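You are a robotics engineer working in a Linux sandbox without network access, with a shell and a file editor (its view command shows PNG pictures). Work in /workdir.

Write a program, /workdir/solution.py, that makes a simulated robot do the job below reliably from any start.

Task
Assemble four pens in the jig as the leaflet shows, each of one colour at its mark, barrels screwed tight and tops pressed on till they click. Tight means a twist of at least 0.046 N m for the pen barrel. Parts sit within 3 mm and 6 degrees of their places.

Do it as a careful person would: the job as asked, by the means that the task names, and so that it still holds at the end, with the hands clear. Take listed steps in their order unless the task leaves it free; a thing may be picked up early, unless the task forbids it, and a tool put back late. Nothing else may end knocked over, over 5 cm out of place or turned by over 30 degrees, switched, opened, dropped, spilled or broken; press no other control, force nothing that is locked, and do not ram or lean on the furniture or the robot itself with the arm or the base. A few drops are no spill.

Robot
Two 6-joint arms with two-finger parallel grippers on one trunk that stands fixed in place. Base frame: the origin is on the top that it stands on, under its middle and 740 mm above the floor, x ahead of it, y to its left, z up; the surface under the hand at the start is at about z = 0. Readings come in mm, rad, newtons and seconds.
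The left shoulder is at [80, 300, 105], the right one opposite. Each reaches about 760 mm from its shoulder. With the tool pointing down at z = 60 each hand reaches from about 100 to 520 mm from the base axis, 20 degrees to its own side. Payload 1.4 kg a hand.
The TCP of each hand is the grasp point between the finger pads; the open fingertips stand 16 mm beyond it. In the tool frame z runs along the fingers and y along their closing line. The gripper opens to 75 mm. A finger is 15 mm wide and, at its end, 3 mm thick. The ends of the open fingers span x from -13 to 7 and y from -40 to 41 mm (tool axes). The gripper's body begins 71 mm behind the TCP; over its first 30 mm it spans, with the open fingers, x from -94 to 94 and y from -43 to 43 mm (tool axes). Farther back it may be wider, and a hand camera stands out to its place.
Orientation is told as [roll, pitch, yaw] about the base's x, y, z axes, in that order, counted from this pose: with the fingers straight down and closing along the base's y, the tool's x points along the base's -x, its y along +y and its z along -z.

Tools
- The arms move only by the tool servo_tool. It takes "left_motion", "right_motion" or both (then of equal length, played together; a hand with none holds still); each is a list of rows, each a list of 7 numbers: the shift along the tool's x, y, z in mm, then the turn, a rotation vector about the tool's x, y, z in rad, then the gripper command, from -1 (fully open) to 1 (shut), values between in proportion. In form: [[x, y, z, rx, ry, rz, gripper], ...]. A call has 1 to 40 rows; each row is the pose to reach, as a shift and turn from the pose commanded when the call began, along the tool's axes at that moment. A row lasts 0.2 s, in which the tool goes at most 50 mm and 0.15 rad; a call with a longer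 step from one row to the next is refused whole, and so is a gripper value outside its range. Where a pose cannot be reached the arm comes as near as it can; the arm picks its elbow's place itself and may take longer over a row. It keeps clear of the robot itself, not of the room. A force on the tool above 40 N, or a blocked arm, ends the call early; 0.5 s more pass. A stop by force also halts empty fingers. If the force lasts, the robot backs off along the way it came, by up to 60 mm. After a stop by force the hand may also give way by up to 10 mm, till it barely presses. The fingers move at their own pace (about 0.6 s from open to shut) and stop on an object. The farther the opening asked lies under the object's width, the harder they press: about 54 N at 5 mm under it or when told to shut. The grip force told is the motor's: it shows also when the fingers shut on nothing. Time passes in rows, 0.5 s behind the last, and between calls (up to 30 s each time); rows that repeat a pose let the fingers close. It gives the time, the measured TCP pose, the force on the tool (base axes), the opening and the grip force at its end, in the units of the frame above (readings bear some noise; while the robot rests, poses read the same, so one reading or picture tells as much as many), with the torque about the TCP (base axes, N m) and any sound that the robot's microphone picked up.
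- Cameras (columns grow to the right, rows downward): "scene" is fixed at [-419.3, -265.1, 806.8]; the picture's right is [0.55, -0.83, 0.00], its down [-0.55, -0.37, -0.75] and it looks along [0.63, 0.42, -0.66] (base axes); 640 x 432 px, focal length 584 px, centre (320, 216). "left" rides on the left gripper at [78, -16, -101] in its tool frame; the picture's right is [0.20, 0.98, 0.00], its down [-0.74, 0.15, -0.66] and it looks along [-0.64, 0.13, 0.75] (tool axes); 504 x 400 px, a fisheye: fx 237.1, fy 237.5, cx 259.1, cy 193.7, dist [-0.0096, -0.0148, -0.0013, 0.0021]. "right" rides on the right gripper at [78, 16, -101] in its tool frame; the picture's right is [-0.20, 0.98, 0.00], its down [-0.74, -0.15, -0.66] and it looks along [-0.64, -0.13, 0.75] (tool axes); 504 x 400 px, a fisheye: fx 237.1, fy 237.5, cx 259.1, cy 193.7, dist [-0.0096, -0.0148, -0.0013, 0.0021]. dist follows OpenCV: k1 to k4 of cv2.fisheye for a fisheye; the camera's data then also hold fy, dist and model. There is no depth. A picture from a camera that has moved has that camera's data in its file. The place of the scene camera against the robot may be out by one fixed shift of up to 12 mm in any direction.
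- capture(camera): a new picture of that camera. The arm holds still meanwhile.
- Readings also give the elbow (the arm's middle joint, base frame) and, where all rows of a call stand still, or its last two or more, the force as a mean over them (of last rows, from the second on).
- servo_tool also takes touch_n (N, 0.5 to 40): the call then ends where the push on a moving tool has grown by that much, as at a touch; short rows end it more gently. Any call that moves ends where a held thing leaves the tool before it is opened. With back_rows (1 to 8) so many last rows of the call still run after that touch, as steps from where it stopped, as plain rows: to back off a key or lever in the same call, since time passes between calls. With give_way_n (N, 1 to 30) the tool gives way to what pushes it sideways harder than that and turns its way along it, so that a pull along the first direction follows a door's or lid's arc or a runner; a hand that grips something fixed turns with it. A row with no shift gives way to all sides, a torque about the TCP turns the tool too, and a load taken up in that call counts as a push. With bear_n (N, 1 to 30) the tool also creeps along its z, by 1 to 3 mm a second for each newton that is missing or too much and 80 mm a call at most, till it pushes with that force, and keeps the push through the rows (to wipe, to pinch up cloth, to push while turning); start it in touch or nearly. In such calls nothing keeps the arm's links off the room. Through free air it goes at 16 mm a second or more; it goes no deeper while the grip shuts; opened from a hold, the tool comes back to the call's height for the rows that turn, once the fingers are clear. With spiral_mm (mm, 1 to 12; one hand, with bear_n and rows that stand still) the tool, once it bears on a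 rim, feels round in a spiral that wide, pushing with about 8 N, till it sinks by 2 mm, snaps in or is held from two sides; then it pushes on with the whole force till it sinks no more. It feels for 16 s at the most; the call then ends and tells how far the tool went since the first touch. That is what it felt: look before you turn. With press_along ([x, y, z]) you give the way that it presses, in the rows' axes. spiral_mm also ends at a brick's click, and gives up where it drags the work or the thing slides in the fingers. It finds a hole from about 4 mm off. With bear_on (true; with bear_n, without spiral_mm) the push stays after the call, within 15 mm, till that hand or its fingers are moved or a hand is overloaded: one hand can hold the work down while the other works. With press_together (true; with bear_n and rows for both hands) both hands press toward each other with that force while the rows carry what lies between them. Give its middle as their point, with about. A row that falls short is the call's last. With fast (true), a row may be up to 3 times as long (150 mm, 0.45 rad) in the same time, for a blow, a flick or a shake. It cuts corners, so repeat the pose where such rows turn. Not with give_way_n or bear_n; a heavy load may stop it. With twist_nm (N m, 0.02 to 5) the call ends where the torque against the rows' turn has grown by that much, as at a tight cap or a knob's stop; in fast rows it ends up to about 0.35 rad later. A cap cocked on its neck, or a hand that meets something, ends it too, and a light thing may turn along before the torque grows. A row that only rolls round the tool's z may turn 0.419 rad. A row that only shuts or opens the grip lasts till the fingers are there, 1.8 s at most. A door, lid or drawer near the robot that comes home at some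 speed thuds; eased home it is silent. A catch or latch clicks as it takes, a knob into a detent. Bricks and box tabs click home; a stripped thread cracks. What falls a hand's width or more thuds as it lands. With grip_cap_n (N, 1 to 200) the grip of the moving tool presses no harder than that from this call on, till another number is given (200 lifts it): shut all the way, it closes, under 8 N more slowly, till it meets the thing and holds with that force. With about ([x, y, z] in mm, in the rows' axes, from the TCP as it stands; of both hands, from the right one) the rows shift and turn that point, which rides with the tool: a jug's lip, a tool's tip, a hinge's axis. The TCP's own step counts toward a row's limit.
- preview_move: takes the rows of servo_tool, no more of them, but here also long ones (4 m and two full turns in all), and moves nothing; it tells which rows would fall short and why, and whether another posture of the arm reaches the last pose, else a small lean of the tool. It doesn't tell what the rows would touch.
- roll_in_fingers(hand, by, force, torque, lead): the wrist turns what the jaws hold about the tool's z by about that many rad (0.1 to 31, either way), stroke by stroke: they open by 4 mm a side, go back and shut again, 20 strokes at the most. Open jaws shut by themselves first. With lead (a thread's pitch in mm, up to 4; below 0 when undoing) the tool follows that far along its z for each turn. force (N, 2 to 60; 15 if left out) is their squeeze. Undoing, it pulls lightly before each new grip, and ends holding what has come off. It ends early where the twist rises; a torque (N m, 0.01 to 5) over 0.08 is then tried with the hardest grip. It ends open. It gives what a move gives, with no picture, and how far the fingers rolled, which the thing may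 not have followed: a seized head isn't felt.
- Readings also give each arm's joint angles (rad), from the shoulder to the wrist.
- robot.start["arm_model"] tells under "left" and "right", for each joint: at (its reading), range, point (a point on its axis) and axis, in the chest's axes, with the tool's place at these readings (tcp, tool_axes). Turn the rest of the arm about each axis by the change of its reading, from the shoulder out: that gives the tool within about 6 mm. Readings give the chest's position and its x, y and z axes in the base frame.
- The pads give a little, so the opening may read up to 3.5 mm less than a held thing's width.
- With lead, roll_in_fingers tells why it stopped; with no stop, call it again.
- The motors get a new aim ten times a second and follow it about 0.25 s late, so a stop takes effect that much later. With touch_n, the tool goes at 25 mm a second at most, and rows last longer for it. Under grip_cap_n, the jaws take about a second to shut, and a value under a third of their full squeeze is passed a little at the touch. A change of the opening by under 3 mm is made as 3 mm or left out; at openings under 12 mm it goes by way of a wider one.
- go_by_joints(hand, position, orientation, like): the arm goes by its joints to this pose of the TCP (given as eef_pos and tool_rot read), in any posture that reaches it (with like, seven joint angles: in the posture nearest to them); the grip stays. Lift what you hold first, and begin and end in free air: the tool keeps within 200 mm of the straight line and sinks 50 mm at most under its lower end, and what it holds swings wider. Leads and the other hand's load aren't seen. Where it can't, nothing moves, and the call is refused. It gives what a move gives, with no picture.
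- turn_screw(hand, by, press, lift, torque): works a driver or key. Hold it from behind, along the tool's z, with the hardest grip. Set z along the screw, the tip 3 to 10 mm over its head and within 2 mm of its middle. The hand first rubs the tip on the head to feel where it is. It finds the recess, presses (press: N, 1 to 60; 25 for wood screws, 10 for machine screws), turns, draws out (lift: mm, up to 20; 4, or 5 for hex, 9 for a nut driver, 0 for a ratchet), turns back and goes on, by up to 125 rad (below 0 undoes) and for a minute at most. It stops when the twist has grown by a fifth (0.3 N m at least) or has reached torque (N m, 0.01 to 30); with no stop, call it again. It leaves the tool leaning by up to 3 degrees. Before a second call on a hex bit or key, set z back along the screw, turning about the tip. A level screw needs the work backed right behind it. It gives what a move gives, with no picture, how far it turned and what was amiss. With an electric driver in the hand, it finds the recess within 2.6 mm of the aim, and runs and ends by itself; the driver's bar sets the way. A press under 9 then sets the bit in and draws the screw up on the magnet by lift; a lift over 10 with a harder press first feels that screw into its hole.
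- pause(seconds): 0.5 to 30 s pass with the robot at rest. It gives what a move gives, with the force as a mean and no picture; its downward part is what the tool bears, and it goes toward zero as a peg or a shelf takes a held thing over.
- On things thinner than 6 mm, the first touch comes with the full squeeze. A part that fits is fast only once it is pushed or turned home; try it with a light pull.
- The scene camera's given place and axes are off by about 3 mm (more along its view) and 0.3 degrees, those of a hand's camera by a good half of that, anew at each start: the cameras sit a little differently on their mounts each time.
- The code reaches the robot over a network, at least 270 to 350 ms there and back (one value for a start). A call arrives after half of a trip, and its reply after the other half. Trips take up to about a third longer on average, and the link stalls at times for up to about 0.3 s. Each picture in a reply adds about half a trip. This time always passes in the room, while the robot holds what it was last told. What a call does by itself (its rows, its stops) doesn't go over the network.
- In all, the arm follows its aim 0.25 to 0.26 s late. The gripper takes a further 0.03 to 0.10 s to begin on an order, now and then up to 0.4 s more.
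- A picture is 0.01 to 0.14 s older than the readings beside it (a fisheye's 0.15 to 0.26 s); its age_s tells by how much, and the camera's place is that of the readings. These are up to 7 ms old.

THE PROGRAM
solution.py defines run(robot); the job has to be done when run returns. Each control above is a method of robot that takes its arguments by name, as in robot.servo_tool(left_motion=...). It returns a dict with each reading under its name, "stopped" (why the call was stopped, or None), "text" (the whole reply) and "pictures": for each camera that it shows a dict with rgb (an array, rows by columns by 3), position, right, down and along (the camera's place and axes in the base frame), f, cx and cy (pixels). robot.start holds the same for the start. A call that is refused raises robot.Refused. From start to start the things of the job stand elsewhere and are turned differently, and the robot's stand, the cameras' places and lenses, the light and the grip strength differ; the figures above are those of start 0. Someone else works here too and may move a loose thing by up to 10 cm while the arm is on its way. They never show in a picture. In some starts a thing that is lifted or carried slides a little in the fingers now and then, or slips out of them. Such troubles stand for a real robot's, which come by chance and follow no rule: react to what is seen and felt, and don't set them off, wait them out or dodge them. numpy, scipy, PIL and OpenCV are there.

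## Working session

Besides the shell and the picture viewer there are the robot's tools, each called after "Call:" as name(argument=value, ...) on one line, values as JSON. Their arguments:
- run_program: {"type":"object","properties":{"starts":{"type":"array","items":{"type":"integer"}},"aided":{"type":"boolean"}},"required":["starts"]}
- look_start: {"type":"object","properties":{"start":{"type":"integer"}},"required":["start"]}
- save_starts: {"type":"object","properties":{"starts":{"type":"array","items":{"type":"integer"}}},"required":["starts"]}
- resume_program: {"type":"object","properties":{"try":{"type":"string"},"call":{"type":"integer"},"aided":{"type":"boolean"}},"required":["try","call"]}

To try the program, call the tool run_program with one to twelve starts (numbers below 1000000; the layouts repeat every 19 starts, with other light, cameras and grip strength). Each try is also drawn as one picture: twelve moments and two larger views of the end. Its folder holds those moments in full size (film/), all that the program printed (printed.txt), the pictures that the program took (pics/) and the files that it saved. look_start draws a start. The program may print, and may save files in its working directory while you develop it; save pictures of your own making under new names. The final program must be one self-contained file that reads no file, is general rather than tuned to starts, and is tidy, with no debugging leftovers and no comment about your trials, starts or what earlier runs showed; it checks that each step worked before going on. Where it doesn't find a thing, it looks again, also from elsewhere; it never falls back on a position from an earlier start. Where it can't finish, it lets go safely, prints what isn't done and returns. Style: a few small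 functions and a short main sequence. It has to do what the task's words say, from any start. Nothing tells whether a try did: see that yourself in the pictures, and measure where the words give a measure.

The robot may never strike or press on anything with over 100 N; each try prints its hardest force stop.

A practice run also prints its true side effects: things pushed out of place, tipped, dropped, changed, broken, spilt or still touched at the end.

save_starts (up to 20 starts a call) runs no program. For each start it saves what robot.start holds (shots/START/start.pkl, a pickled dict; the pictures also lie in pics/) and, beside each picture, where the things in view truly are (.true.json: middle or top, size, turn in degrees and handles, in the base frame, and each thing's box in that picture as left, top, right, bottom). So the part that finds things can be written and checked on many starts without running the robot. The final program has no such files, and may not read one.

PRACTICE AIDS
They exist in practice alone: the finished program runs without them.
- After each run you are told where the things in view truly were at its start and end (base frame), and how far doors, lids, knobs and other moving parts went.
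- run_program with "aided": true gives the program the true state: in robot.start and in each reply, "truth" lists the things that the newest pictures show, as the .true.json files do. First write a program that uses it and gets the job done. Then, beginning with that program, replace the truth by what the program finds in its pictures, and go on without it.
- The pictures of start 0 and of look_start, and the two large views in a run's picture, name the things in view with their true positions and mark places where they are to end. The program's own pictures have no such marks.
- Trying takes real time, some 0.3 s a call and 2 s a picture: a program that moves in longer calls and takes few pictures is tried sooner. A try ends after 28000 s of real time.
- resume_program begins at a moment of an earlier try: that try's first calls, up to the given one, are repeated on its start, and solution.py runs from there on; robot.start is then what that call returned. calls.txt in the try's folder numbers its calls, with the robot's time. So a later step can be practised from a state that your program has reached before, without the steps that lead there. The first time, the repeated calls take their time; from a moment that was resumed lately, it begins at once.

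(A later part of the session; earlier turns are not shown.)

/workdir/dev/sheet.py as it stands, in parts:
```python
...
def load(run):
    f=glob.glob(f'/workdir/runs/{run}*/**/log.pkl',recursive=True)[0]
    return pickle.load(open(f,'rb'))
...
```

View /tmp/a.png

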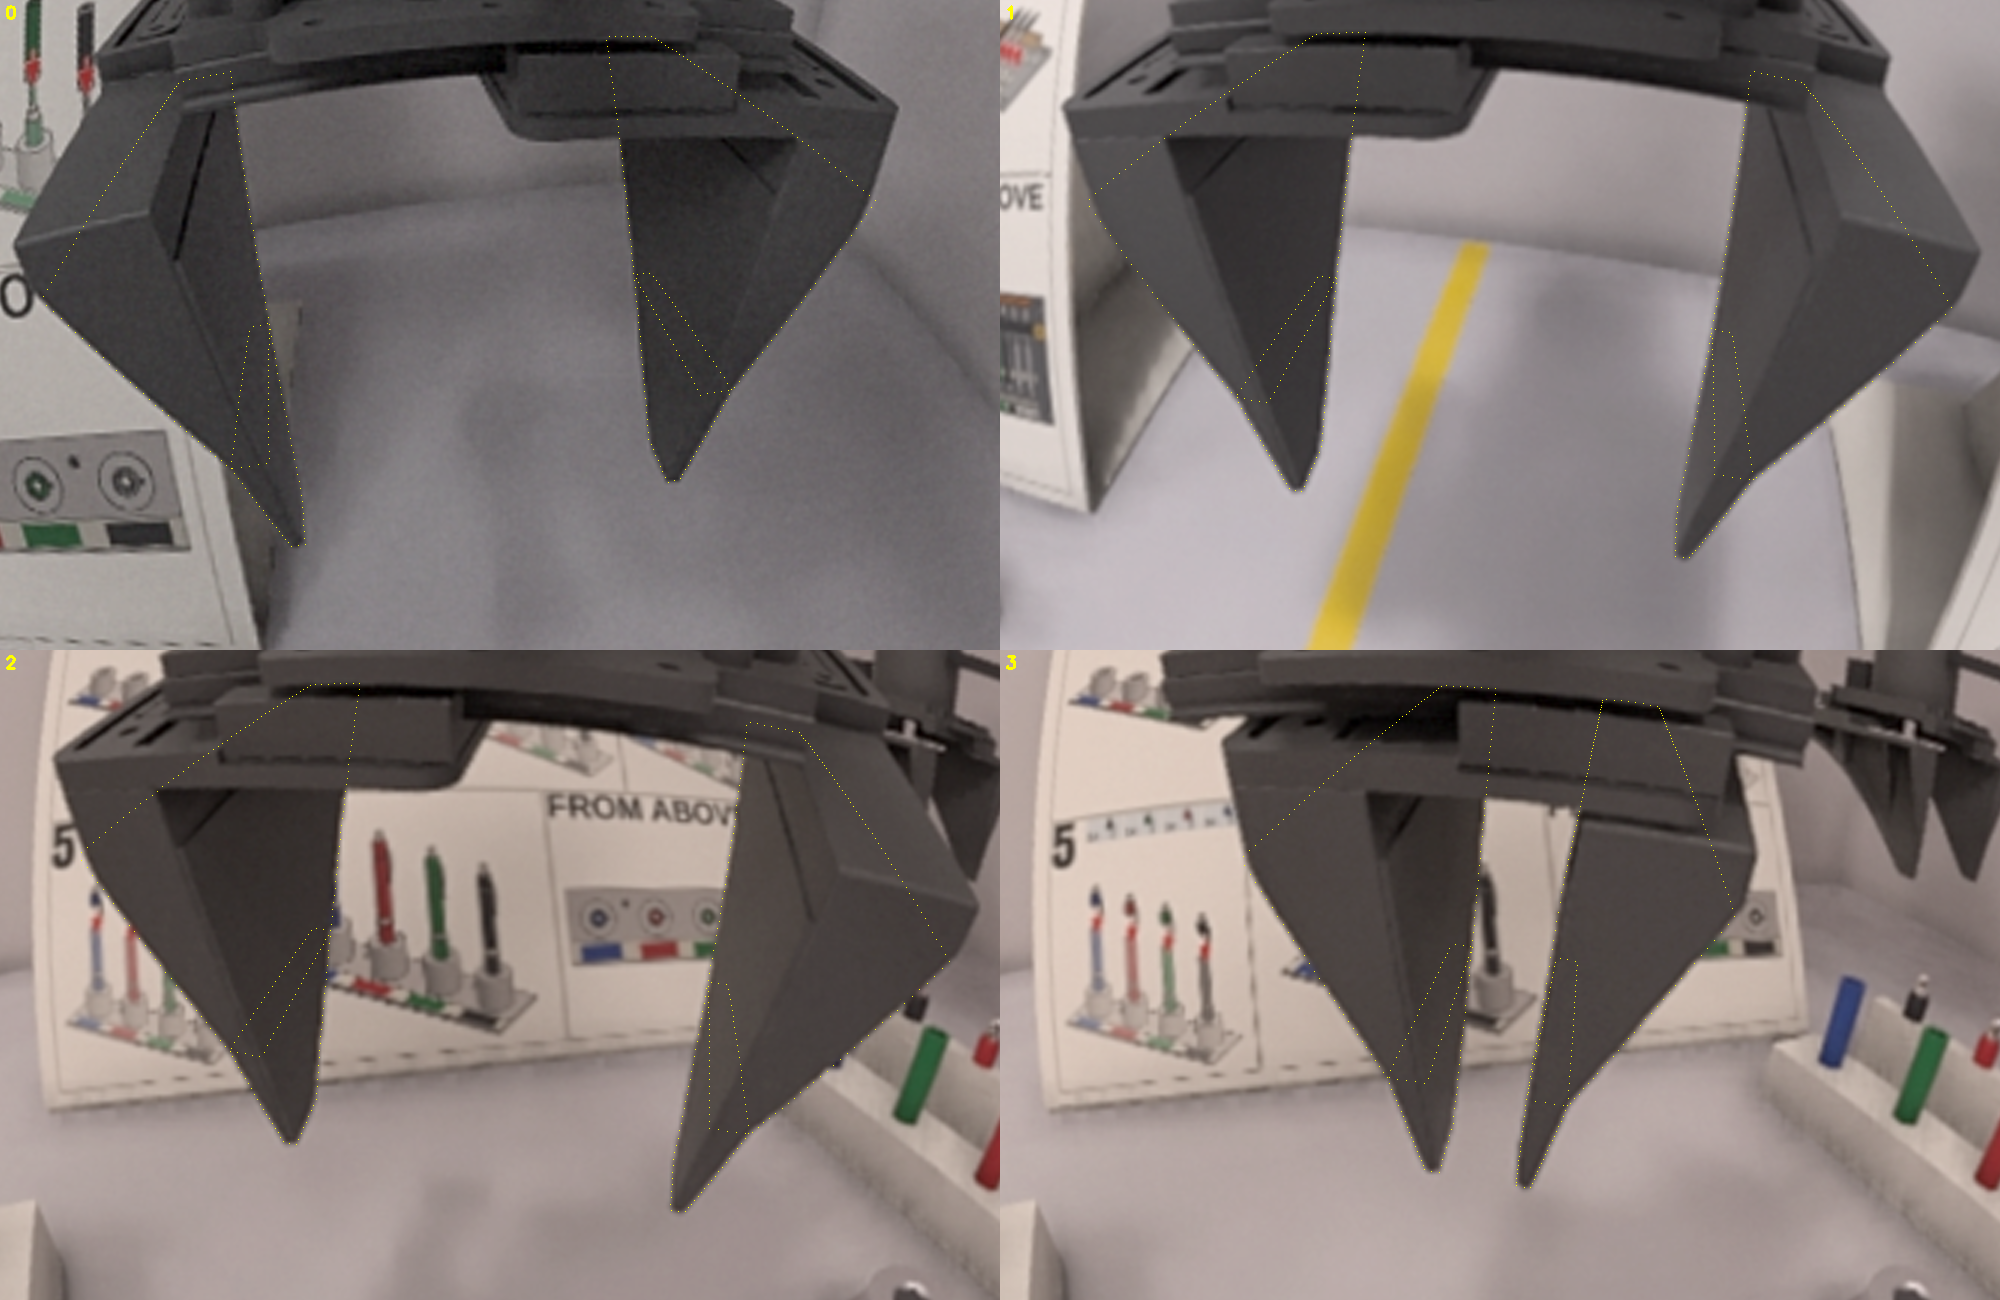

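```bash
cd /workdir; ls; ls dev runs; cat dev/base.py; cat dev/vis.py
```

```text
dev
pics
runs
shots
solution.py
start0
dev:
a1.py
a2.py
a3.py
a4.py
a5.py
a6.py
base.py
kin.py
m1.py
m2.pkl
m2.py
sheet.py
vis.py
z.py

runs:
002_start17
003_start0
004_start0
005_start0
005_start1
import numpy as np, cv2, pickle
from scipy.spatial.transform import Rotation as Rot
R0=np.diag([-1.,1,-1])
def rv(v): return cv2.Rodrigues(np.asarray(v,float))[0]
def lg(R): return Rot.from_matrix(R).as_rotvec()
def att(head,tilt,roll=0): return rv([0,0,np.radians(head)])@rv([0,-np.radians(tilt),0])@R0@rv([0,0,np.radians(roll)])
LOG=[]
def dump(): pickle.dump(LOG,open('log.pkl','wb'))
class Arm:
    def __init__(s,robot,h):
        s.r=robot;s.h=h;s.read(robot.start);s.cp,s.cR=s.p.copy(),s.R.copy();s.g=-1
    def read(s,d):
        s.d=d;s.p=np.array(d[s.h+'_eef_pos']);s.R=Rot.from_euler('xyz',d[s.h+'_tool_rot']).as_matrix()@R0
    def go(s,p,R=None,g=None,v=35,w=.13,hold=2,tag='',**kw):
        R=s.cR if R is None else R
        if g is not None: s.g=g
        dp=s.cR.T@(np.asarray(p,float)-s.cp);dr=lg(s.cR.T@R)
        n=int(max(1,np.ceil(np.linalg.norm(dp)/v),np.ceil(np.linalg.norm(dr)/w)))
        rows=[[*map(float,dp*k/n),*map(float,dr*k/n),s.g] for k in range(1,n+1)]
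        rows+=[rows[-1]]*hold
        d=s.r.servo_tool(**{s.h+'_motion':rows},**kw)
        s.cp,s.cR=np.array(p,float),R;s.read(d)
        LOG.append(dict(kind='go',h=s.h,cp=s.cp,cR=s.cR,d=d,tag=tag))
        print(tag,s.h,'t',d['time'],'cmd',s.cp.round(1),'err',(s.p-s.cp).round(1),np.degrees(lg(s.R@s.cR.T)).round(2),'F',d[s.h+'_wrist_force'],d['stopped'],list(d.get('pictures',{})))
        return d
    def snap(s,tag='',cam=None):
        d=s.r.capture(camera=cam or s.h);LOG.append(dict(kind='snap',h=s.h,d=d,tag=tag,cp=s.cp,cR=s.cR));return d
JI=[0,1,3,4,5,6]
def fk(m,q):
    p=np.array(m['tcp'],float);R=Rot.from_matrix(np.array(m['tool_axes']).T).as_matrix()
    for k in range(5,-1,-1):
        i=JI[k];Q=rv(np.array(m['axis'][i])*(q[k]-m['at'][i]));c=np.array(m['point'][i])
        p=Q@(p-c)+c;R=Q@R
    return p+(0,0,105),R
def ik(m,p,R):
    from scipy.optimize import least_squares
    def f(x):
        a,b=fk(m,x);return np.r_[a-p,200*lg(b@R.T)]
    return least_squares(f,np.array(m['at'])[JI]).x
def play(s,qs,tag='',**kw):
    m=s.r.start['arm_model'][s.h];rows=[]
    for q in qs:
        p,R=fk(m,q);rows.append([*map(float,s.cR.T@(p-s.cp)),*map(float,lg(s.cR.T@R)),s.g])
    d=s.r.servo_tool(**{s.h+'_motion':rows},**kw);s.cp,s.cR=p,R;s.read(d)
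    LOG.append(dict(kind='go',h=s.h,cp=s.cp,cR=s.cR,d=d,tag=tag))
import numpy as np, cv2
from scipy.spatial.transform import Rotation as Rot
from scipy.optimize import least_squares
from scipy.ndimage import map_coordinates
def rv(v): return cv2.Rodrigues(np.asarray(v,float))[0]
def lg(R): return Rot.from_matrix(R).as_rotvec()
def prism(r,z0,z1,n=32,ph=0,c=(0,0),r1=None):
    a=np.arange(n)*2*np.pi/n+np.radians(ph);r1=r if r1 is None else r1
    return np.vstack([np.c_[c[0]+q*np.cos(a),c[1]+q*np.sin(a),np.full(n,z)] for z,q in ((z0,r),(z1,r1))])
def box(x0,x1,y0,y1,z0,z1): return np.array([[x,y,z] for x in (x0,x1) for y in (y0,y1) for z in (z0,z1)],float)
class View:
    def __init__(s,pic):
        s.pic=pic;s.rgb=pic['rgb'];s.C=np.array(pic['position'],float)
        s.R=Rot.from_matrix(np.array([pic['right'],pic['down'],pic['along']]).T).as_matrix()
        s.C0,s.R0=s.C.copy(),s.R.copy()
        s.ink=cv2.GaussianBlur(s.rgb.astype('f'),(0,0),.6).min(2)
    def lens(s,P):
        p=s.pic;r=np.hypot(P[...,0],P[...,1])+1e-9;t=np.arctan2(r,P[...,2]);k=p['dist'];t2=t*t
        d=t*(1+t2*(k[0]+t2*(k[1]+t2*(k[2]+t2*k[3]))))/r
        return np.stack([p['f']*d*P[...,0]+p['cx'],p['fy']*d*P[...,1]+p['cy']],-1)
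    def px(s,P): return s.lens((P-s.C)@s.R)
    def ray(s,uv):
        p=s.pic;uv=np.asarray(uv,float);x=(uv[...,0]-p['cx'])/p['f'];y=(uv[...,1]-p['cy'])/p['fy'];d=np.hypot(x,y)+1e-9;t=d.copy();k=p['dist']
        for _ in range(8): t2=t*t;t=d/(1+t2*(k[0]+t2*(k[1]+t2*(k[2]+t2*k[3]))))
        return np.stack([np.sin(t)*x/d,np.sin(t)*y/d,np.cos(t)],-1)@s.R.T
    def drop(s,uv,z):
        d=s.ray(uv);return s.C+d*((z-s.C[2])/d[...,2])[...,None]
def outline(V,C,step=2.):
    """index pairs and weights along the silhouette of convex V seen from C"""
    D=V-C;w=D.mean(0);w/=np.linalg.norm(w);a=np.cross(w,[.3,.5,.81]);a/=np.linalg.norm(a);b=np.cross(w,a)
    h=cv2.convexHull((np.c_[D@a,D@b]/(D@w)[:,None]*1000).astype('f'),returnPoints=False).ravel()
    i,j=h,np.roll(h,-1);L=np.linalg.norm(V[j]-V[i],axis=1);S=np.r_[0,np.cumsum(L)]
    t=np.arange(step/2,S[-1],step);k=np.searchsorted(S,t)-1
    return i[k],j[k],((t-S[k])/L[k])[:,None]
def edges(v,P,T,reach,thr=6):
    u=v.px(P);t=v.px(P+T*.01)-u;t/=np.linalg.norm(t,axis=1)[:,None]+1e-12;n=np.c_[t[:,1],-t[:,0]]
    s=np.arange(-reach-1.5,reach+1.6,.5);q=u[:,None]+n[:,None]*s[:,None]
    I=np.mean([map_coordinates(v.ink,(q+k*t[:,None])[...,::-1].transpose(2,0,1),order=1,cval=np.nan) for k in (-1,0,1)],0)
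    g=np.nan_to_num(I[:,4:]-I[:,:-4]);s=s[2:-2]
    k=np.argmax(g[:,1:-1],1)+1;r=np.arange(len(g));a,b,c=g[r,k-1],g[r,k],g[r,k+1]
    d=s[k]+.25*(a-c)/np.minimum(a-2*b+c,-1e-6)
    ok=(b>thr*2)&(b>=a)&(b>=c)&np.isfinite(I).all(1)&(np.hypot(u[:,0]-v.pic['cx'],u[:,1]-v.pic['cy'])<240)
    return u+n*np.clip(d,-reach,reach)[:,None],n,ok
def draw(v,solids,s=3,col=(255,255,0),im=None):
    if im is None: im=cv2.resize((255*(v.rgb/255.)**.75).astype('uint8'),None,fx=s,fy=s,interpolation=cv2.INTER_CUBIC)
    for V in solids:
        if (V.mean(0)-v.C)@v.R[:,2]<10: continue
        i,j,w=outline(V,v.C,1.5)
        for p in (v.px(V[i]*(1-w)+V[j]*w)+.5)*s-.5: cv2.circle(im,(int(round(p[0])),int(round(p[1]))),0,col,-1)
    return im
def colours(rgb):
    f=cv2.GaussianBlur(rgb.astype('f'),(0,0),.8)+4
    g=f.mean(2);m=g>np.percentile(g,65)
    f=f/np.median(f[m],0);r,g,b=f.transpose(2,0,1)
    L=np.zeros(r.shape,'uint8')
    L[f.max(2)<.42]=4
    L[(b>1.35*g)&(b>1.5*r)&(b>.15)]=1;L[(r>1.7*g)&(r>1.6*b)&(r>.2)]=2;L[(g>1.35*r)&(g>1.2*b)&(g>.12)]=3
    return L
def coarse(v,P,col):
    v.lab=colours(v.rgb)
    D=np.array([np.minimum(cv2.distanceTransform((v.lab!=c).astype('uint8'),cv2.DIST_L2,5),14)-np.minimum(cv2.distanceTransform((v.lab==c).astype('uint8'),cv2.DIST_L2,5),4)+4 for c in (1,2,3)])
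    k=col<4;P,col=P[k],col[k]
    def res(x):
        u=v.lens((P-v.C0-x[:3])@(v.R0@rv(x[3:])))
        return np.r_[map_coordinates(D,[col-1,u[:,1],u[:,0]],order=1,mode='nearest'),x[:3]/4,x[3:]/.04]
    rng=np.random.default_rng(0);X=rng.normal(size=(600,6))*[5,5,5,.04,.04,.04]
    X=X[np.argsort([np.abs(res(x)).sum() for x in X])[:5]]
    r=min((least_squares(res,x,x_scale=[5,5,5,.04,.04,.04],diff_step=None,loss='soft_l1',f_scale=3,max_nfev=30) for x in X),key=lambda r:r.cost)
    v.C,v.R=v.C0+r.x[:3],v.R0@rv(r.x[3:])
```

```bash
cd /workdir; cat dev/m1.py dev/m2.py dev/sheet.py dev/z.py; cat solution.py | tail -60
```

```text
from vis import *;from sheet import *
def model(g):
    S=[]
    for k in range(4):
        x=205+50*k
        S.append(prism(g['gr'],g['gz0'],g['gz1'],6,[-80,-60,-90,-70][k]+30,(x,205)))
        S.append(prism(g['br'],g['bz0'],g['bz1'],32,0,(x,-160)))
        S.append(prism(g['tr'],g['tz0'],g['tz1'],32,0,(x,-232+g['ty'])))
        S.append(prism(g['rr'],g['rz0'],g['rz1'],12,0,(x,265))+np.repeat([[g['rx0'],g['ry0'],0],[g['rx1'],g['ry1'],0]],12,0))
        y=g['jy']+g['jp']*(1.5-k)
        S.append(box(g['mx']-g['mw'],g['mx']+g['mw'],y-g['ml'],y+g['ml'],g['mz'],g['mz']+.01))
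    for k in (-1,1): S.append(prism(g['sr'],g['sz0'],g['sz1'],24,0,(g['sx'],g['jy']+k*g['sy'])))
    return S
G=dict(gr=7.5,gz0=25,gz1=53,br=7,bz0=30,bz1=73,tr=6.5,tz0=45,tz1=58,ty=2,rr=2.3,rz0=55,rz1=101,rx0=-1,ry0=-1,rx1=-1.5,ry1=-1.5,jy=20,jp=55,mx=202,mw=7,ml=18,mz=4,sr=3.3,sz0=4,sz1=5,sx=240,sy=55)
if __name__=='__main__':
    P=pics(load('003'))
    sheet([draw(View(P[k][1]),model(G),1)[::-1,::-1] for k in (2,3,4,5,6,14,15,17,19)],3)
from m1 import *
import scipy.sparse as sp
B,Rd,Gn,K=1,2,3,4
col=np.array(sum([[[Rd,K,B,Gn][k],[K,Rd,Gn,B][k],[B,Gn,Rd,K][k],[Gn,B,K,Rd][k],[B,Rd,Gn,K][k]] for k in range(4)],[])+[K,K])
def fingermask(views):
    m=np.mean([colours(v.rgb)==4 for v in views],0)>.9
    return cv2.dilate(m.astype('uint8'),np.ones((9,9)))>0
def samples(v,S,reach):
    out=[]
    for n,V in enumerate(S):
        d=V.mean(0)-v.C
        if d@v.R[:,2]<10 or np.linalg.norm(d)>450: continue
        i,j,w=outline(V,v.C,1.5);P=V[i]*(1-w)+V[j]*w
        u,nn,ok=edges(v,P,V[j]-V[i],reach)
        q=np.clip(np.round(u-1.7*nn).astype(int),0,[503,399]);q2=np.clip(np.round(u+2.5*nn).astype(int),0,[503,399])
        ok&=~v.mask[q[:,1],q[:,0]]&(v.lab[q2[:,1],q2[:,0]]==0)
        if n<20 and n%5!=3: ok&=v.lab[q[:,1],q[:,0]]==col[n]
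        if n<20 and n%5!=4: 
            h=len(V)//2
            if n%5 in(0,2): ok&=(i<h)!=(j<h)
        if ok.sum()>3: out.append((n,i[ok],j[ok],w[ok],u[ok],nn[ok]))
    return out
def resid(v,S,sm,x):
    P=np.vstack([S[n][i]*(1-w)+S[n][j]*w for n,i,j,w,u,nn in sm])
    return ((v.lens((P-v.C0-x[:3])@(v.R0@rv(x[3:])))-np.vstack([s[4] for s in sm]))*np.vstack([s[5] for s in sm])).sum(1)
def refine(v,S):
    for reach in (6,4,3,2):
        v.sm=samples(v,S,reach);x=np.r_[v.C-v.C0,lg(v.R0.T@v.R)]
        r=least_squares(lambda x:np.r_[resid(v,S,v.sm,x),x[:3]/20,x[3:]/.1],x,x_scale=[1,1,1,.005,.005,.005],loss='cauchy',f_scale=reach/4)
        v.x=r.x;v.C,v.R=v.C0+r.x[:3],v.R0@rv(r.x[3:])
    v.rms=np.median(np.abs(r.fun))*1.48
if __name__=='__main__':
    P=pics(load('003'));A=[View(p) for e,p in P]
    for h in ('left','right'):
        vs=[v for v,(e,p) in zip(A,P) if e['h']==h];m=fingermask(vs)
        for v in vs: v.mask=m
    V=[A[k] for k in (1,2,3,4,5,6,13,14,15,16,17,18,19)];S=model(G)
    for v in V: coarse(v,np.array([s.mean(0) for s in S]),col)
    free=[k for k in G if k not in('bz1','gz0','gz1','tz0','tz1','sz0','sz1','rz1')]
    for it in range(4):
        for v in V: refine(v,model(G))
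        def f(x):
            S=model({**G,**dict(zip(free,x))});y=x[len(free):].reshape(-1,6)
            return np.concatenate([resid(v,S,v.sm,a) for v,a in zip(V,y)])
        x=np.r_[[G[k] for k in free],np.ravel([v.x for v in V])]
        r=least_squares(f,x,x_scale='jac',loss='cauchy',f_scale=.5,max_nfev=12)
        G.update(zip(free,r.x))
        for v,a in zip(V,r.x[len(free):].reshape(-1,6)): v.C,v.R=v.C0+a[:3],v.R0@rv(a[3:])
        print({k:round(float(x),2) for k,x in G.items()})
    for v in V: print((v.C-v.C0).round(1),np.degrees(lg(v.R@v.R0.T)).round(2),round(v.rms,2))
    pickle.dump((G,A),open('m2.pkl','wb'))
    sheet([draw(A[k],model(G),3)[::-1,::-1][500:1200] for k in (5,17)],1)
import sys,pickle,numpy as np,cv2,glob
def load(run):
    f=glob.glob(f'/workdir/runs/{run}*/**/log.pkl',recursive=True)[0]
    return pickle.load(open(f,'rb'))
def pics(L): return [(e,list(e['d']['pictures'].values())[0]) for e in L if e['kind']=='snap']
def sheet(ims,cols,fn='/tmp/a.png',labels=None):
    ims=[np.ascontiguousarray(i).copy() for i in ims]
    H=max(i.shape[0] for i in ims);W=max(i.shape[1] for i in ims)
    ims=[np.pad(i,((0,H-i.shape[0]),(0,W-i.shape[1]),(0,0))) for i in ims]
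    for k,i in enumerate(ims): cv2.putText(i,str(labels[k] if labels else k),(5,18),0,.55,(255,255,0),2)
    while len(ims)%cols: ims.append(ims[0]*0)
    cv2.imwrite(fn,np.vstack([np.hstack(ims[i:i+cols]) for i in range(0,len(ims),cols)])[...,::-1])
if __name__=='__main__':
    P=pics(load(sys.argv[1]));a,b=int(sys.argv[2]),int(sys.argv[3])
    sheet([p['rgb'][::-1,::-1] for e,p in P[a:b]],3,sys.argv[4] if len(sys.argv)>4 else '/tmp/a.png',[f"{k+a} {e['tag']}" for k,(e,p) in enumerate(P[a:b])])
from sheet import *
def crop(im,x,y,w,h,s): return cv2.resize(np.ascontiguousarray(im[::-1,::-1][y:y+h,x:x+w]),None,fx=s,fy=s,interpolation=cv2.INTER_CUBIC)
def gam(im,g=.7): return (255*(im/255.)**g).astype('uint8')
def lg(R): return Rot.from_matrix(R).as_rotvec()
def att(head,tilt,roll=0): return rv([0,0,np.radians(head)])@rv([0,-np.radians(tilt),0])@R0@rv([0,0,np.radians(roll)])
LOG=[]
def dump(): pickle.dump(LOG,open('log.pkl','wb'))
class Arm:
    def __init__(s,robot,h):
        s.r=robot;s.h=h;s.read(robot.start);s.cp,s.cR=s.p.copy(),s.R.copy();s.g=-1
    def read(s,d):
        s.d=d;s.p=np.array(d[s.h+'_eef_pos']);s.R=Rot.from_euler('xyz',d[s.h+'_tool_rot']).as_matrix()@R0
    def go(s,p,R=None,g=None,v=35,w=.13,hold=2,tag='',**kw):
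        R=s.cR if R is None else R
        if g is not None: s.g=g
        dp=s.cR.T@(np.asarray(p,float)-s.cp);dr=lg(s.cR.T@R)
        n=int(max(1,np.ceil(np.linalg.norm(dp)/v),np.ceil(np.linalg.norm(dr)/w)))
        rows=[[*map(float,dp*k/n),*map(float,dr*k/n),s.g] for k in range(1,n+1)]
        rows+=[rows[-1]]*hold
        d=s.r.servo_tool(**{s.h+'_motion':rows},**kw)
        s.cp,s.cR=np.array(p,float),R;s.read(d)
        LOG.append(dict(kind='go',h=s.h,cp=s.cp,cR=s.cR,d=d,tag=tag))
        print(tag,s.h,'t',d['time'],'cmd',s.cp.round(1),'err',(s.p-s.cp).round(1),np.degrees(lg(s.R@s.cR.T)).round(2),'F',d[s.h+'_wrist_force'],d['stopped'],list(d.get('pictures',{})))
        return d
    def snap(s,tag='',cam=None):
        d=s.r.capture(camera=cam or s.h);LOG.append(dict(kind='snap',h=s.h,d=d,tag=tag,cp=s.cp,cR=s.cR));return d
JI=[0,1,3,4,5,6]
def fk(m,q):
    p=np.array(m['tcp'],float);R=Rot.from_matrix(np.array(m['tool_axes']).T).as_matrix()
    for k in range(5,-1,-1):
        i=JI[k];Q=rv(np.array(m['axis'][i])*(q[k]-m['at'][i]));c=np.array(m['point'][i])
        p=Q@(p-c)+c;R=Q@R
    return p+(0,0,105),R
def ik(m,p,R):
    from scipy.optimize import least_squares
    def f(x):
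        a,b=fk(m,x);return np.r_[a-p,200*lg(b@R.T)]
    return least_squares(f,np.array(m['at'])[JI]).x
def play(s,qs,tag='',**kw):
    m=s.r.start['arm_model'][s.h];rows=[]
    for q in qs:
        p,R=fk(m,q);rows.append([*map(float,s.cR.T@(p-s.cp)),*map(float,lg(s.cR.T@R)),s.g])
    d=s.r.servo_tool(**{s.h+'_motion':rows},**kw);s.cp,s.cR=p,R;s.read(d)
    LOG.append(dict(kind='go',h=s.h,cp=s.cp,cR=s.cR,d=d,tag=tag))
def run(robot):
    rng=np.random.default_rng(1)
    db=np.array([12,20,-25,18,11,-13])/1000
    def osc(q,a0,a1,n,rep): return [q+db*a*(-1)**k for k,a in enumerate(np.linspace(a0,a1,n)) for _ in range(rep)]+[q]
    M={'d2x10':lambda q:osc(q,1.8,.3,10,2),'d2x18':lambda q:osc(q,1.4,.6,18,2),'d1x36':lambda q:osc(q,2,.6,36,1),'d1x16':lambda q:osc(q,2,.6,16,1),'d2x6':lambda q:osc(q,1.4,.7,6,2),
       'k1':lambda q:[q-db*2.5]*3+[q+db*.8]*2,'k3':lambda q:[q-db*2.5]*3+[q+db*a for a in (-.6,.1,.8,.8)],'k1s':lambda q:[q-db*1.6]*3+[q+db*.8]*2}
    try:
      for h,p,R in (('left',[280,70,130],att(-45,15)),('right',[260,0,170],att(55,25))):
        L=Arm(robot,h);m=robot.start['arm_model'][h];s=np.sign(L.p[1])
        L.go([350,295*s,170],att(0,15));L.go(np.add(p,[0,0,30]),R);L.go(p,R)
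        q0=ik(m,L.cp,L.cR)
        for name,f in M.items():
            E=[];Q=[]
            for k in range(9):
                q=q0+rng.normal(size=6)*.005
                play(L,f(q),name);p_,R_=fk(m,q);E.append(np.r_[L.p-p_,np.degrees(lg(L.R@R_.T))]);Q.append((ik(m,L.p,L.R)-q)*1000)
            print(h,name,np.mean(E,0)[:3].round(1),np.std(E,0).round(2),np.mean(Q,0).round(0),np.std(Q,0).round(1))
        L.go([300,295*s,180],att(0,20))
    finally: dump()
```

View /workdir/start0/pics/000_scene.png

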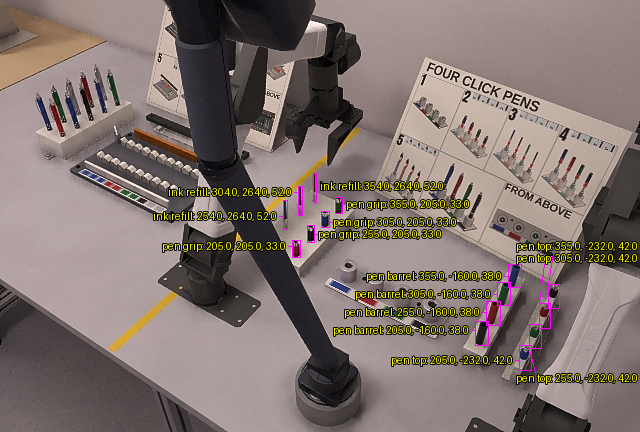

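```bash
cd /workdir/dev; python3 sheet.py 003 0 12 /tmp/a.png; python3 sheet.py 003 12 24 /tmp/b.png; cat ../runs/003_start0/printed.txt | cut -c1-200; python3 -c "
import pickle
d=pickle.load(open('../shots/0/start.pkl','rb'))
print(d['arm_model']['left']); print(d['text'])
G,A=pickle.load(open('m2.pkl','rb'));print({k:round(float(v),2) for k,v in G.items()})
"; cat a6.py
```

```text
['Refused', 'start']
 left t 1.7 cmd [350. 295. 170.] err [-0.5 -1.  -1.6] [-0.67  0.39 -0.06] F [4.8, 1.9, 3.2] None []
time: 1.7
left_eef_pos: [349.5, 294.0, 168.4]
left_tool_rot: [-0.012, -0.255, 0.002]
left_wrist_force: [4.8, 1.9, 3.2]
left_mean force: [4.26, 0.87, 3.82]
left_ft_torque: [-0.05, 0.07, -0.05]
left_grip_width: 75.0
left_gripper_force: 0.1
left_joint angles: [0.014, 0.012, 0.0, 1.628, 1.248, 1.562, 0.014]
left_elbow: [82.9, 299.8, 369.0]
right_eef_pos: [397.5, -295.0, 124.8]
right_tool_rot: [0.009, 0.012, -0.004]
right_wrist_force: [0.2, 0.7, -0.7]
right_mean force: [0.17, 0.29, -0.05]
right_ft_torque: [0.01, 0.0, -0.02]
right_grip_width: 75.0
right_gripper_force: 0.0
right_joint angles: [0.009, 0.442, 0.0, 1.286, 1.424, 1.56, 0.014]
right_elbow: [193.1, -299.0, 343.9]
left joints allow a turn about the tool's z of: [2.094, -2.094]
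chest position: [-0.0, -0.1, 105.2]
chest axes: [[1.0, 0.0, 0.0], [0.0, 1.0, 0.0], [0.0, 0.0, 1.0]]
dict_keys(['stopped', 'text', 'time', 'left_eef_pos', 'left_tool_rot', 'left_wrist_force', 'left_mean force', 'left_ft_torque', 'left_grip_width', 'left_gripper_force', 'left_joint angles', 'left_elbo
taken
dict_keys(['stopped', 'text', 'taken', 'truth', 'pictures'])
 left t 4.0 cmd [300. 235. 160.] err [ 4.4  0.2 -0.7] [-0.64 -0.38 -0.19] F [5.9, 0.0, 3.0] None []
 left t 6.1 cmd [240. 235. 150.] err [5.1 1.2 0.3] [ 0.08 -0.61  0.39] F [5.4, -0.4, 1.4] None []
 left t 8.5 cmd [250. 120. 150.] err [-3.7  4.8  0.3] [ 0.26  1.01 -0.36] F [-3.5, 5.1, -4.1] None []
 left t 10.8 cmd [230. 100.  80.] err [ 2.6 -1.4  1.4] [0.22 1.15 1.  ] F [5.1, -3.0, 2.3] None []
 left t 13.4 cmd [240.  60.  70.] err [-1.1  3.  -0.4] [-0.01 -0.85 -0.91] F [-5.5, 4.5, -2.7] None []
 left t 16.1 cmd [250.  40. 110.] err [-0.2 -1.1 -1. ] [0.42 1.36 0.92] F [4.4, -3.9, 1.9] None []
 left t 18.9 cmd [350. 100. 200.] err [ -4.7   1.9 -12.4] [ 1.67  2.48 -1.33] F [-0.6, -0.3, -3.7] None []
 left t 21.3 cmd [400. 110. 150.] err [0.3 3.5 9.4] [-0.57 -0.46  0.4 ] F [-1.6, -2.2, 4.5] None []
 left t 23.6 cmd [390.  20. 130.] err [-5.4  6.  -4.6] [ 0.77  1.41 -0.51] F [-4.1, 6.5, -1.7] None []
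 left t 25.9 cmd [330.  20. 200.] err [ 0.5  3.5 -0.2] [ 0.02 -0.84  0.15] F [-2.5, 6.6, -5.7] None []
 left t 29.1 cmd [300. 295. 180.] err [ 5.4 -0.1  1.7] [ 0.22 -0.4   0.48] F [2.9, -2.0, 1.5] None []
 right t 31.4 cmd [ 350. -295.  170.] err [ 0.6  0.5 -0.3] [0.33 0.5  0.09] F [4.6, -1.7, 3.4] None []
 right t 33.8 cmd [ 300. -200.  150.] err [3.5 2.  0. ] [ 0.6  -0.28  0.39] F [5.2, 1.4, 3.1] None []
 right t 35.9 cmd [ 240. -200.  130.] err [ 8.4  0.6 -1.4] [-0.2  -0.53 -0.99] F [4.8, 0.5, 1.9] None []
 right t 38.1 cmd [ 255. -232.  100.] err [-0.8  0.6  1.8] [-0.6   0.39 -0.16] F [2.4, 3.8, 3.0] None []
 right t 40.0 cmd [ 255. -232.  130.] err [-0.4  0.7 -5.1] [-0.59  0.21 -0.18] F [-2.2, 1.5, -3.8] None []
 right t 43.3 cmd [ 255. -232.  110.] err [3.1 0.5 3.3] [-0.19 -1.34 -0.49] F [-2.0, 1.5, 0.1] None []
 right t 46.5 cmd [ 255. -232.  150.] err [ 1.1 -0.3 -7. ] [-0.03  0.85  0.61] F [-0.1, -1.4, -3.8] None []
 right t 49.4 cmd [250. -30. 150.] err [-2.8 -3.3  1.3] [-0.06  0.55 -0.53] F [-3.7, -6.3, -4.6] None []
 right t 52.7 cmd [ 370. -110.  130.] err [-1.2  4.1 -2.1] [-0.5   0.87  1.41] F [2.6, 3.7, 1.5] None []
 right t 54.9 cmd [ 390. -110.  220.] err [-0.7 -0.1 -1.4] [ 0.36 -0.78 -0.15] F [-4.5, -4.0, -6.3] None []
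 right t 57.8 cmd [ 300. -295.  180.] err [7.5 3.  1.2] [-0.27 -0.8  -0.62] F [4.2, 2.1, 3.7] None []
{'at': [0.01065, 0.42953, 0.0, 1.33204, 1.3837, 1.55788, 0.01449], 'range': [[-2.58309, 3.01942], [-1.53589, 2.05949], [0.0, 0.0], [0.03491, 3.05433], [-1.53589, 1.53589], [0.03491, 3.10669], [-2.05949, 2.05949]], 'point': [[60.0, 300.0, -40.9], [80.0, 299.8, 0.0], [80.0, 299.8, 0.0], [189.9, 298.6, 240.1], [441.9, 295.9, 252.5], [481.1, 295.5, 178.4], [441.5, 295.5, 143.2]], 'axis': [[0.0, 0.0, -1.0], [0.0107, 0.9999, 0.0], [0.0, 0.0, 0.0], [0.0107, 0.9999, 0.0], [0.0107, 0.9999, 0.0], [0.9999, -0.0107, -0.0036], [0.0037, 0.0129, 0.9999]], 'slides': [False, False, False, False, False, False, False], 'tcp': [397.0, 293.6, 12.4], 'tool_axes': [[-1.0, -0.0038, 0.0038], [-0.0039, 0.9999, -0.0129], [-0.0037, -0.0129, -0.9999]]}
time: 0.0
left_eef_pos: [397.0, 293.6, 117.4]
left_tool_rot: [-0.012, 0.003, 0.004]
left_wrist_force: [-1.2, 0.1, -0.6]
left_ft_torque: [-0.02, 0.0, -0.01]
left_grip_width: 75.0
left_gripper_force: 0.1
left_joint angles: [0.01, 0.429, 0.0, 1.332, 1.384, 1.559, 0.014]
left_elbow: [190.0, 298.9, 344.9]
right_eef_pos: [397.5, -295.3, 124.8]
right_tool_rot: [0.009, 0.012, -0.005]
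right_wrist_force: [-0.4, 0.0, -0.3]
right_ft_torque: [0.03, -0.05, 0.0]
right_grip_width: 75.0
right_gripper_force: 0.1
right_joint angles: [0.009, 0.442, 0.0, 1.286, 1.424, 1.562, 0.012]
right_elbow: [193.1, -299.0, 343.9]
chest position: [-0.0, -0.1, 105.2]
chest axes: [[1.0, 0.0, 0.0], [0.0, 1.0, 0.0], [0.0, 0.0, 1.0]]
{'gr': 7.09, 'gz0': 25.0, 'gz1': 53.0, 'br': 6.34, 'bz0': 29.99, 'bz1': 73.0, 'tr': 6.32, 'tz0': 45.0, 'tz1': 58.0, 'ty': 2.21, 'rr': 2.58, 'rz0': 56.66, 'rz1': 101.0, 'rx0': -0.87, 'ry0': -0.78, 'rx1': -1.76, 'ry1': -1.62, 'jy': 19.98, 'jp': 56.02, 'mx': 201.19, 'mw': 6.63, 'ml': 19.0, 'mz': 4.62, 'sr': 3.86, 'sz0': 4.0, 'sz1': 5.0, 'sx': 242.72, 'sy': 55.8}
from a4 import *
F=dict(xn=7,zt=16,yt=2.5,xt=-5,z1=-11,y1=6.5,x1=-25,z2=-52,y2=22,x2=-48,z3=-64,y3=23,xn2=8,y0=0,i1=.8,i2=3,f1=.8,f2=3,xn1=7,yf1=5,yf2=15)
def fingers(f,w):
    S=[]
    def ring(xn,xf,y,yf,z,i,j): return [[xn,i,z],[xn,y,z],[xf,j,z],[xf,yf,z]]
    r0,r1,r2=ring(f['xn'],f['xt'],f['yt'],f['yt']*.8,f['zt'],f['y0'],f['y0']),ring(f['xn1'],f['x1'],f['y1'],f['yf1'],f['z1'],f['i1'],f['f1']),ring(f['xn2'],f['x2'],f['y2'],f['yf2'],f['z2'],f['i2'],f['f2'])
    for sg in (1,-1):
        for V in (r0+r1,r1+r2): S.append((np.array(V,float)+[0,w/2,0])*[1,sg,1])
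    return S
def samp(v,S,reach):
    out=[]
    for n,V in enumerate(S):
        i,j,w=outline(V,v.C,1.);P=V[i]*(1-w)+V[j]*w
        u,nn,ok=edges(v,P,V[j]-V[i],reach,4)
        ok&=((i<4)!=(j<4))|((n%2==0)&(i<4)&(j<4))
        if ok.sum()>3: out.append((n,i[ok],j[ok],w[ok],u[ok],nn[ok]))
    return out
V=[toolview(pickle.load(open(f'../shots/{s}/start.pkl','rb')),h) for s in range(19) for h in ('left','right')];W=[75]*38;grp=list(range(38))
L=load('004');P=pics(L);d=[e for e in L if e['kind']=='go'][-1]['d']
for k,w in ((-6,75),(-5,56.25),(-4,37.5),(-3,26.25),(-2,15)): V.append(toolview(d,'left',P[k][1]));W.append(w);grp.append(38)
X=np.zeros((39,6));free=[k for k in F if k not in('z2','z3','y3','yf1','yf2')];sig=np.array([1,1,1,.002,.002,.002])
F0=dict(F);rob=lambda r,c:np.sign(r)*c*np.sqrt(np.log1p((r/c)**2))
for reach in (7,6,4,3,2,2):
    for v,w,g in zip(V,W,grp):
        v.C,v.R=v.C0+X[g,:3],v.R0@rv(X[g,3:]);v.sm=samp(v,fingers(F,w),reach)
    def f(x):
        Fx={**F,**dict(zip(free,x))};y=x[len(free):].reshape(-1,6)
        return np.concatenate([rob(resid(v,fingers(Fx,w),v.sm,y[g]),reach/5)*(3 if g==38 else 1) for v,w,g in zip(V,W,grp)]+[(y/sig).ravel(),(x[:len(free)]-[F0[k] for k in free])/3,y[:38].mean(0)/sig*30])
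    r=least_squares(f,np.r_[[F[k] for k in free],X.ravel()],x_scale='jac',max_nfev=6)
    F.update(zip(free,r.x));X=r.x[len(free):].reshape(-1,6);print({k:round(float(x),1) for k,x in F.items()},np.median(np.abs(r.fun)))
print(X[:38].std(0),X[[0,38]].round(3))
sheet([draw(V[k],fingers(F,W[k]),3)[::-1,::-1][200:850,250:1250] for k in (1,6,38,42)],2)
```

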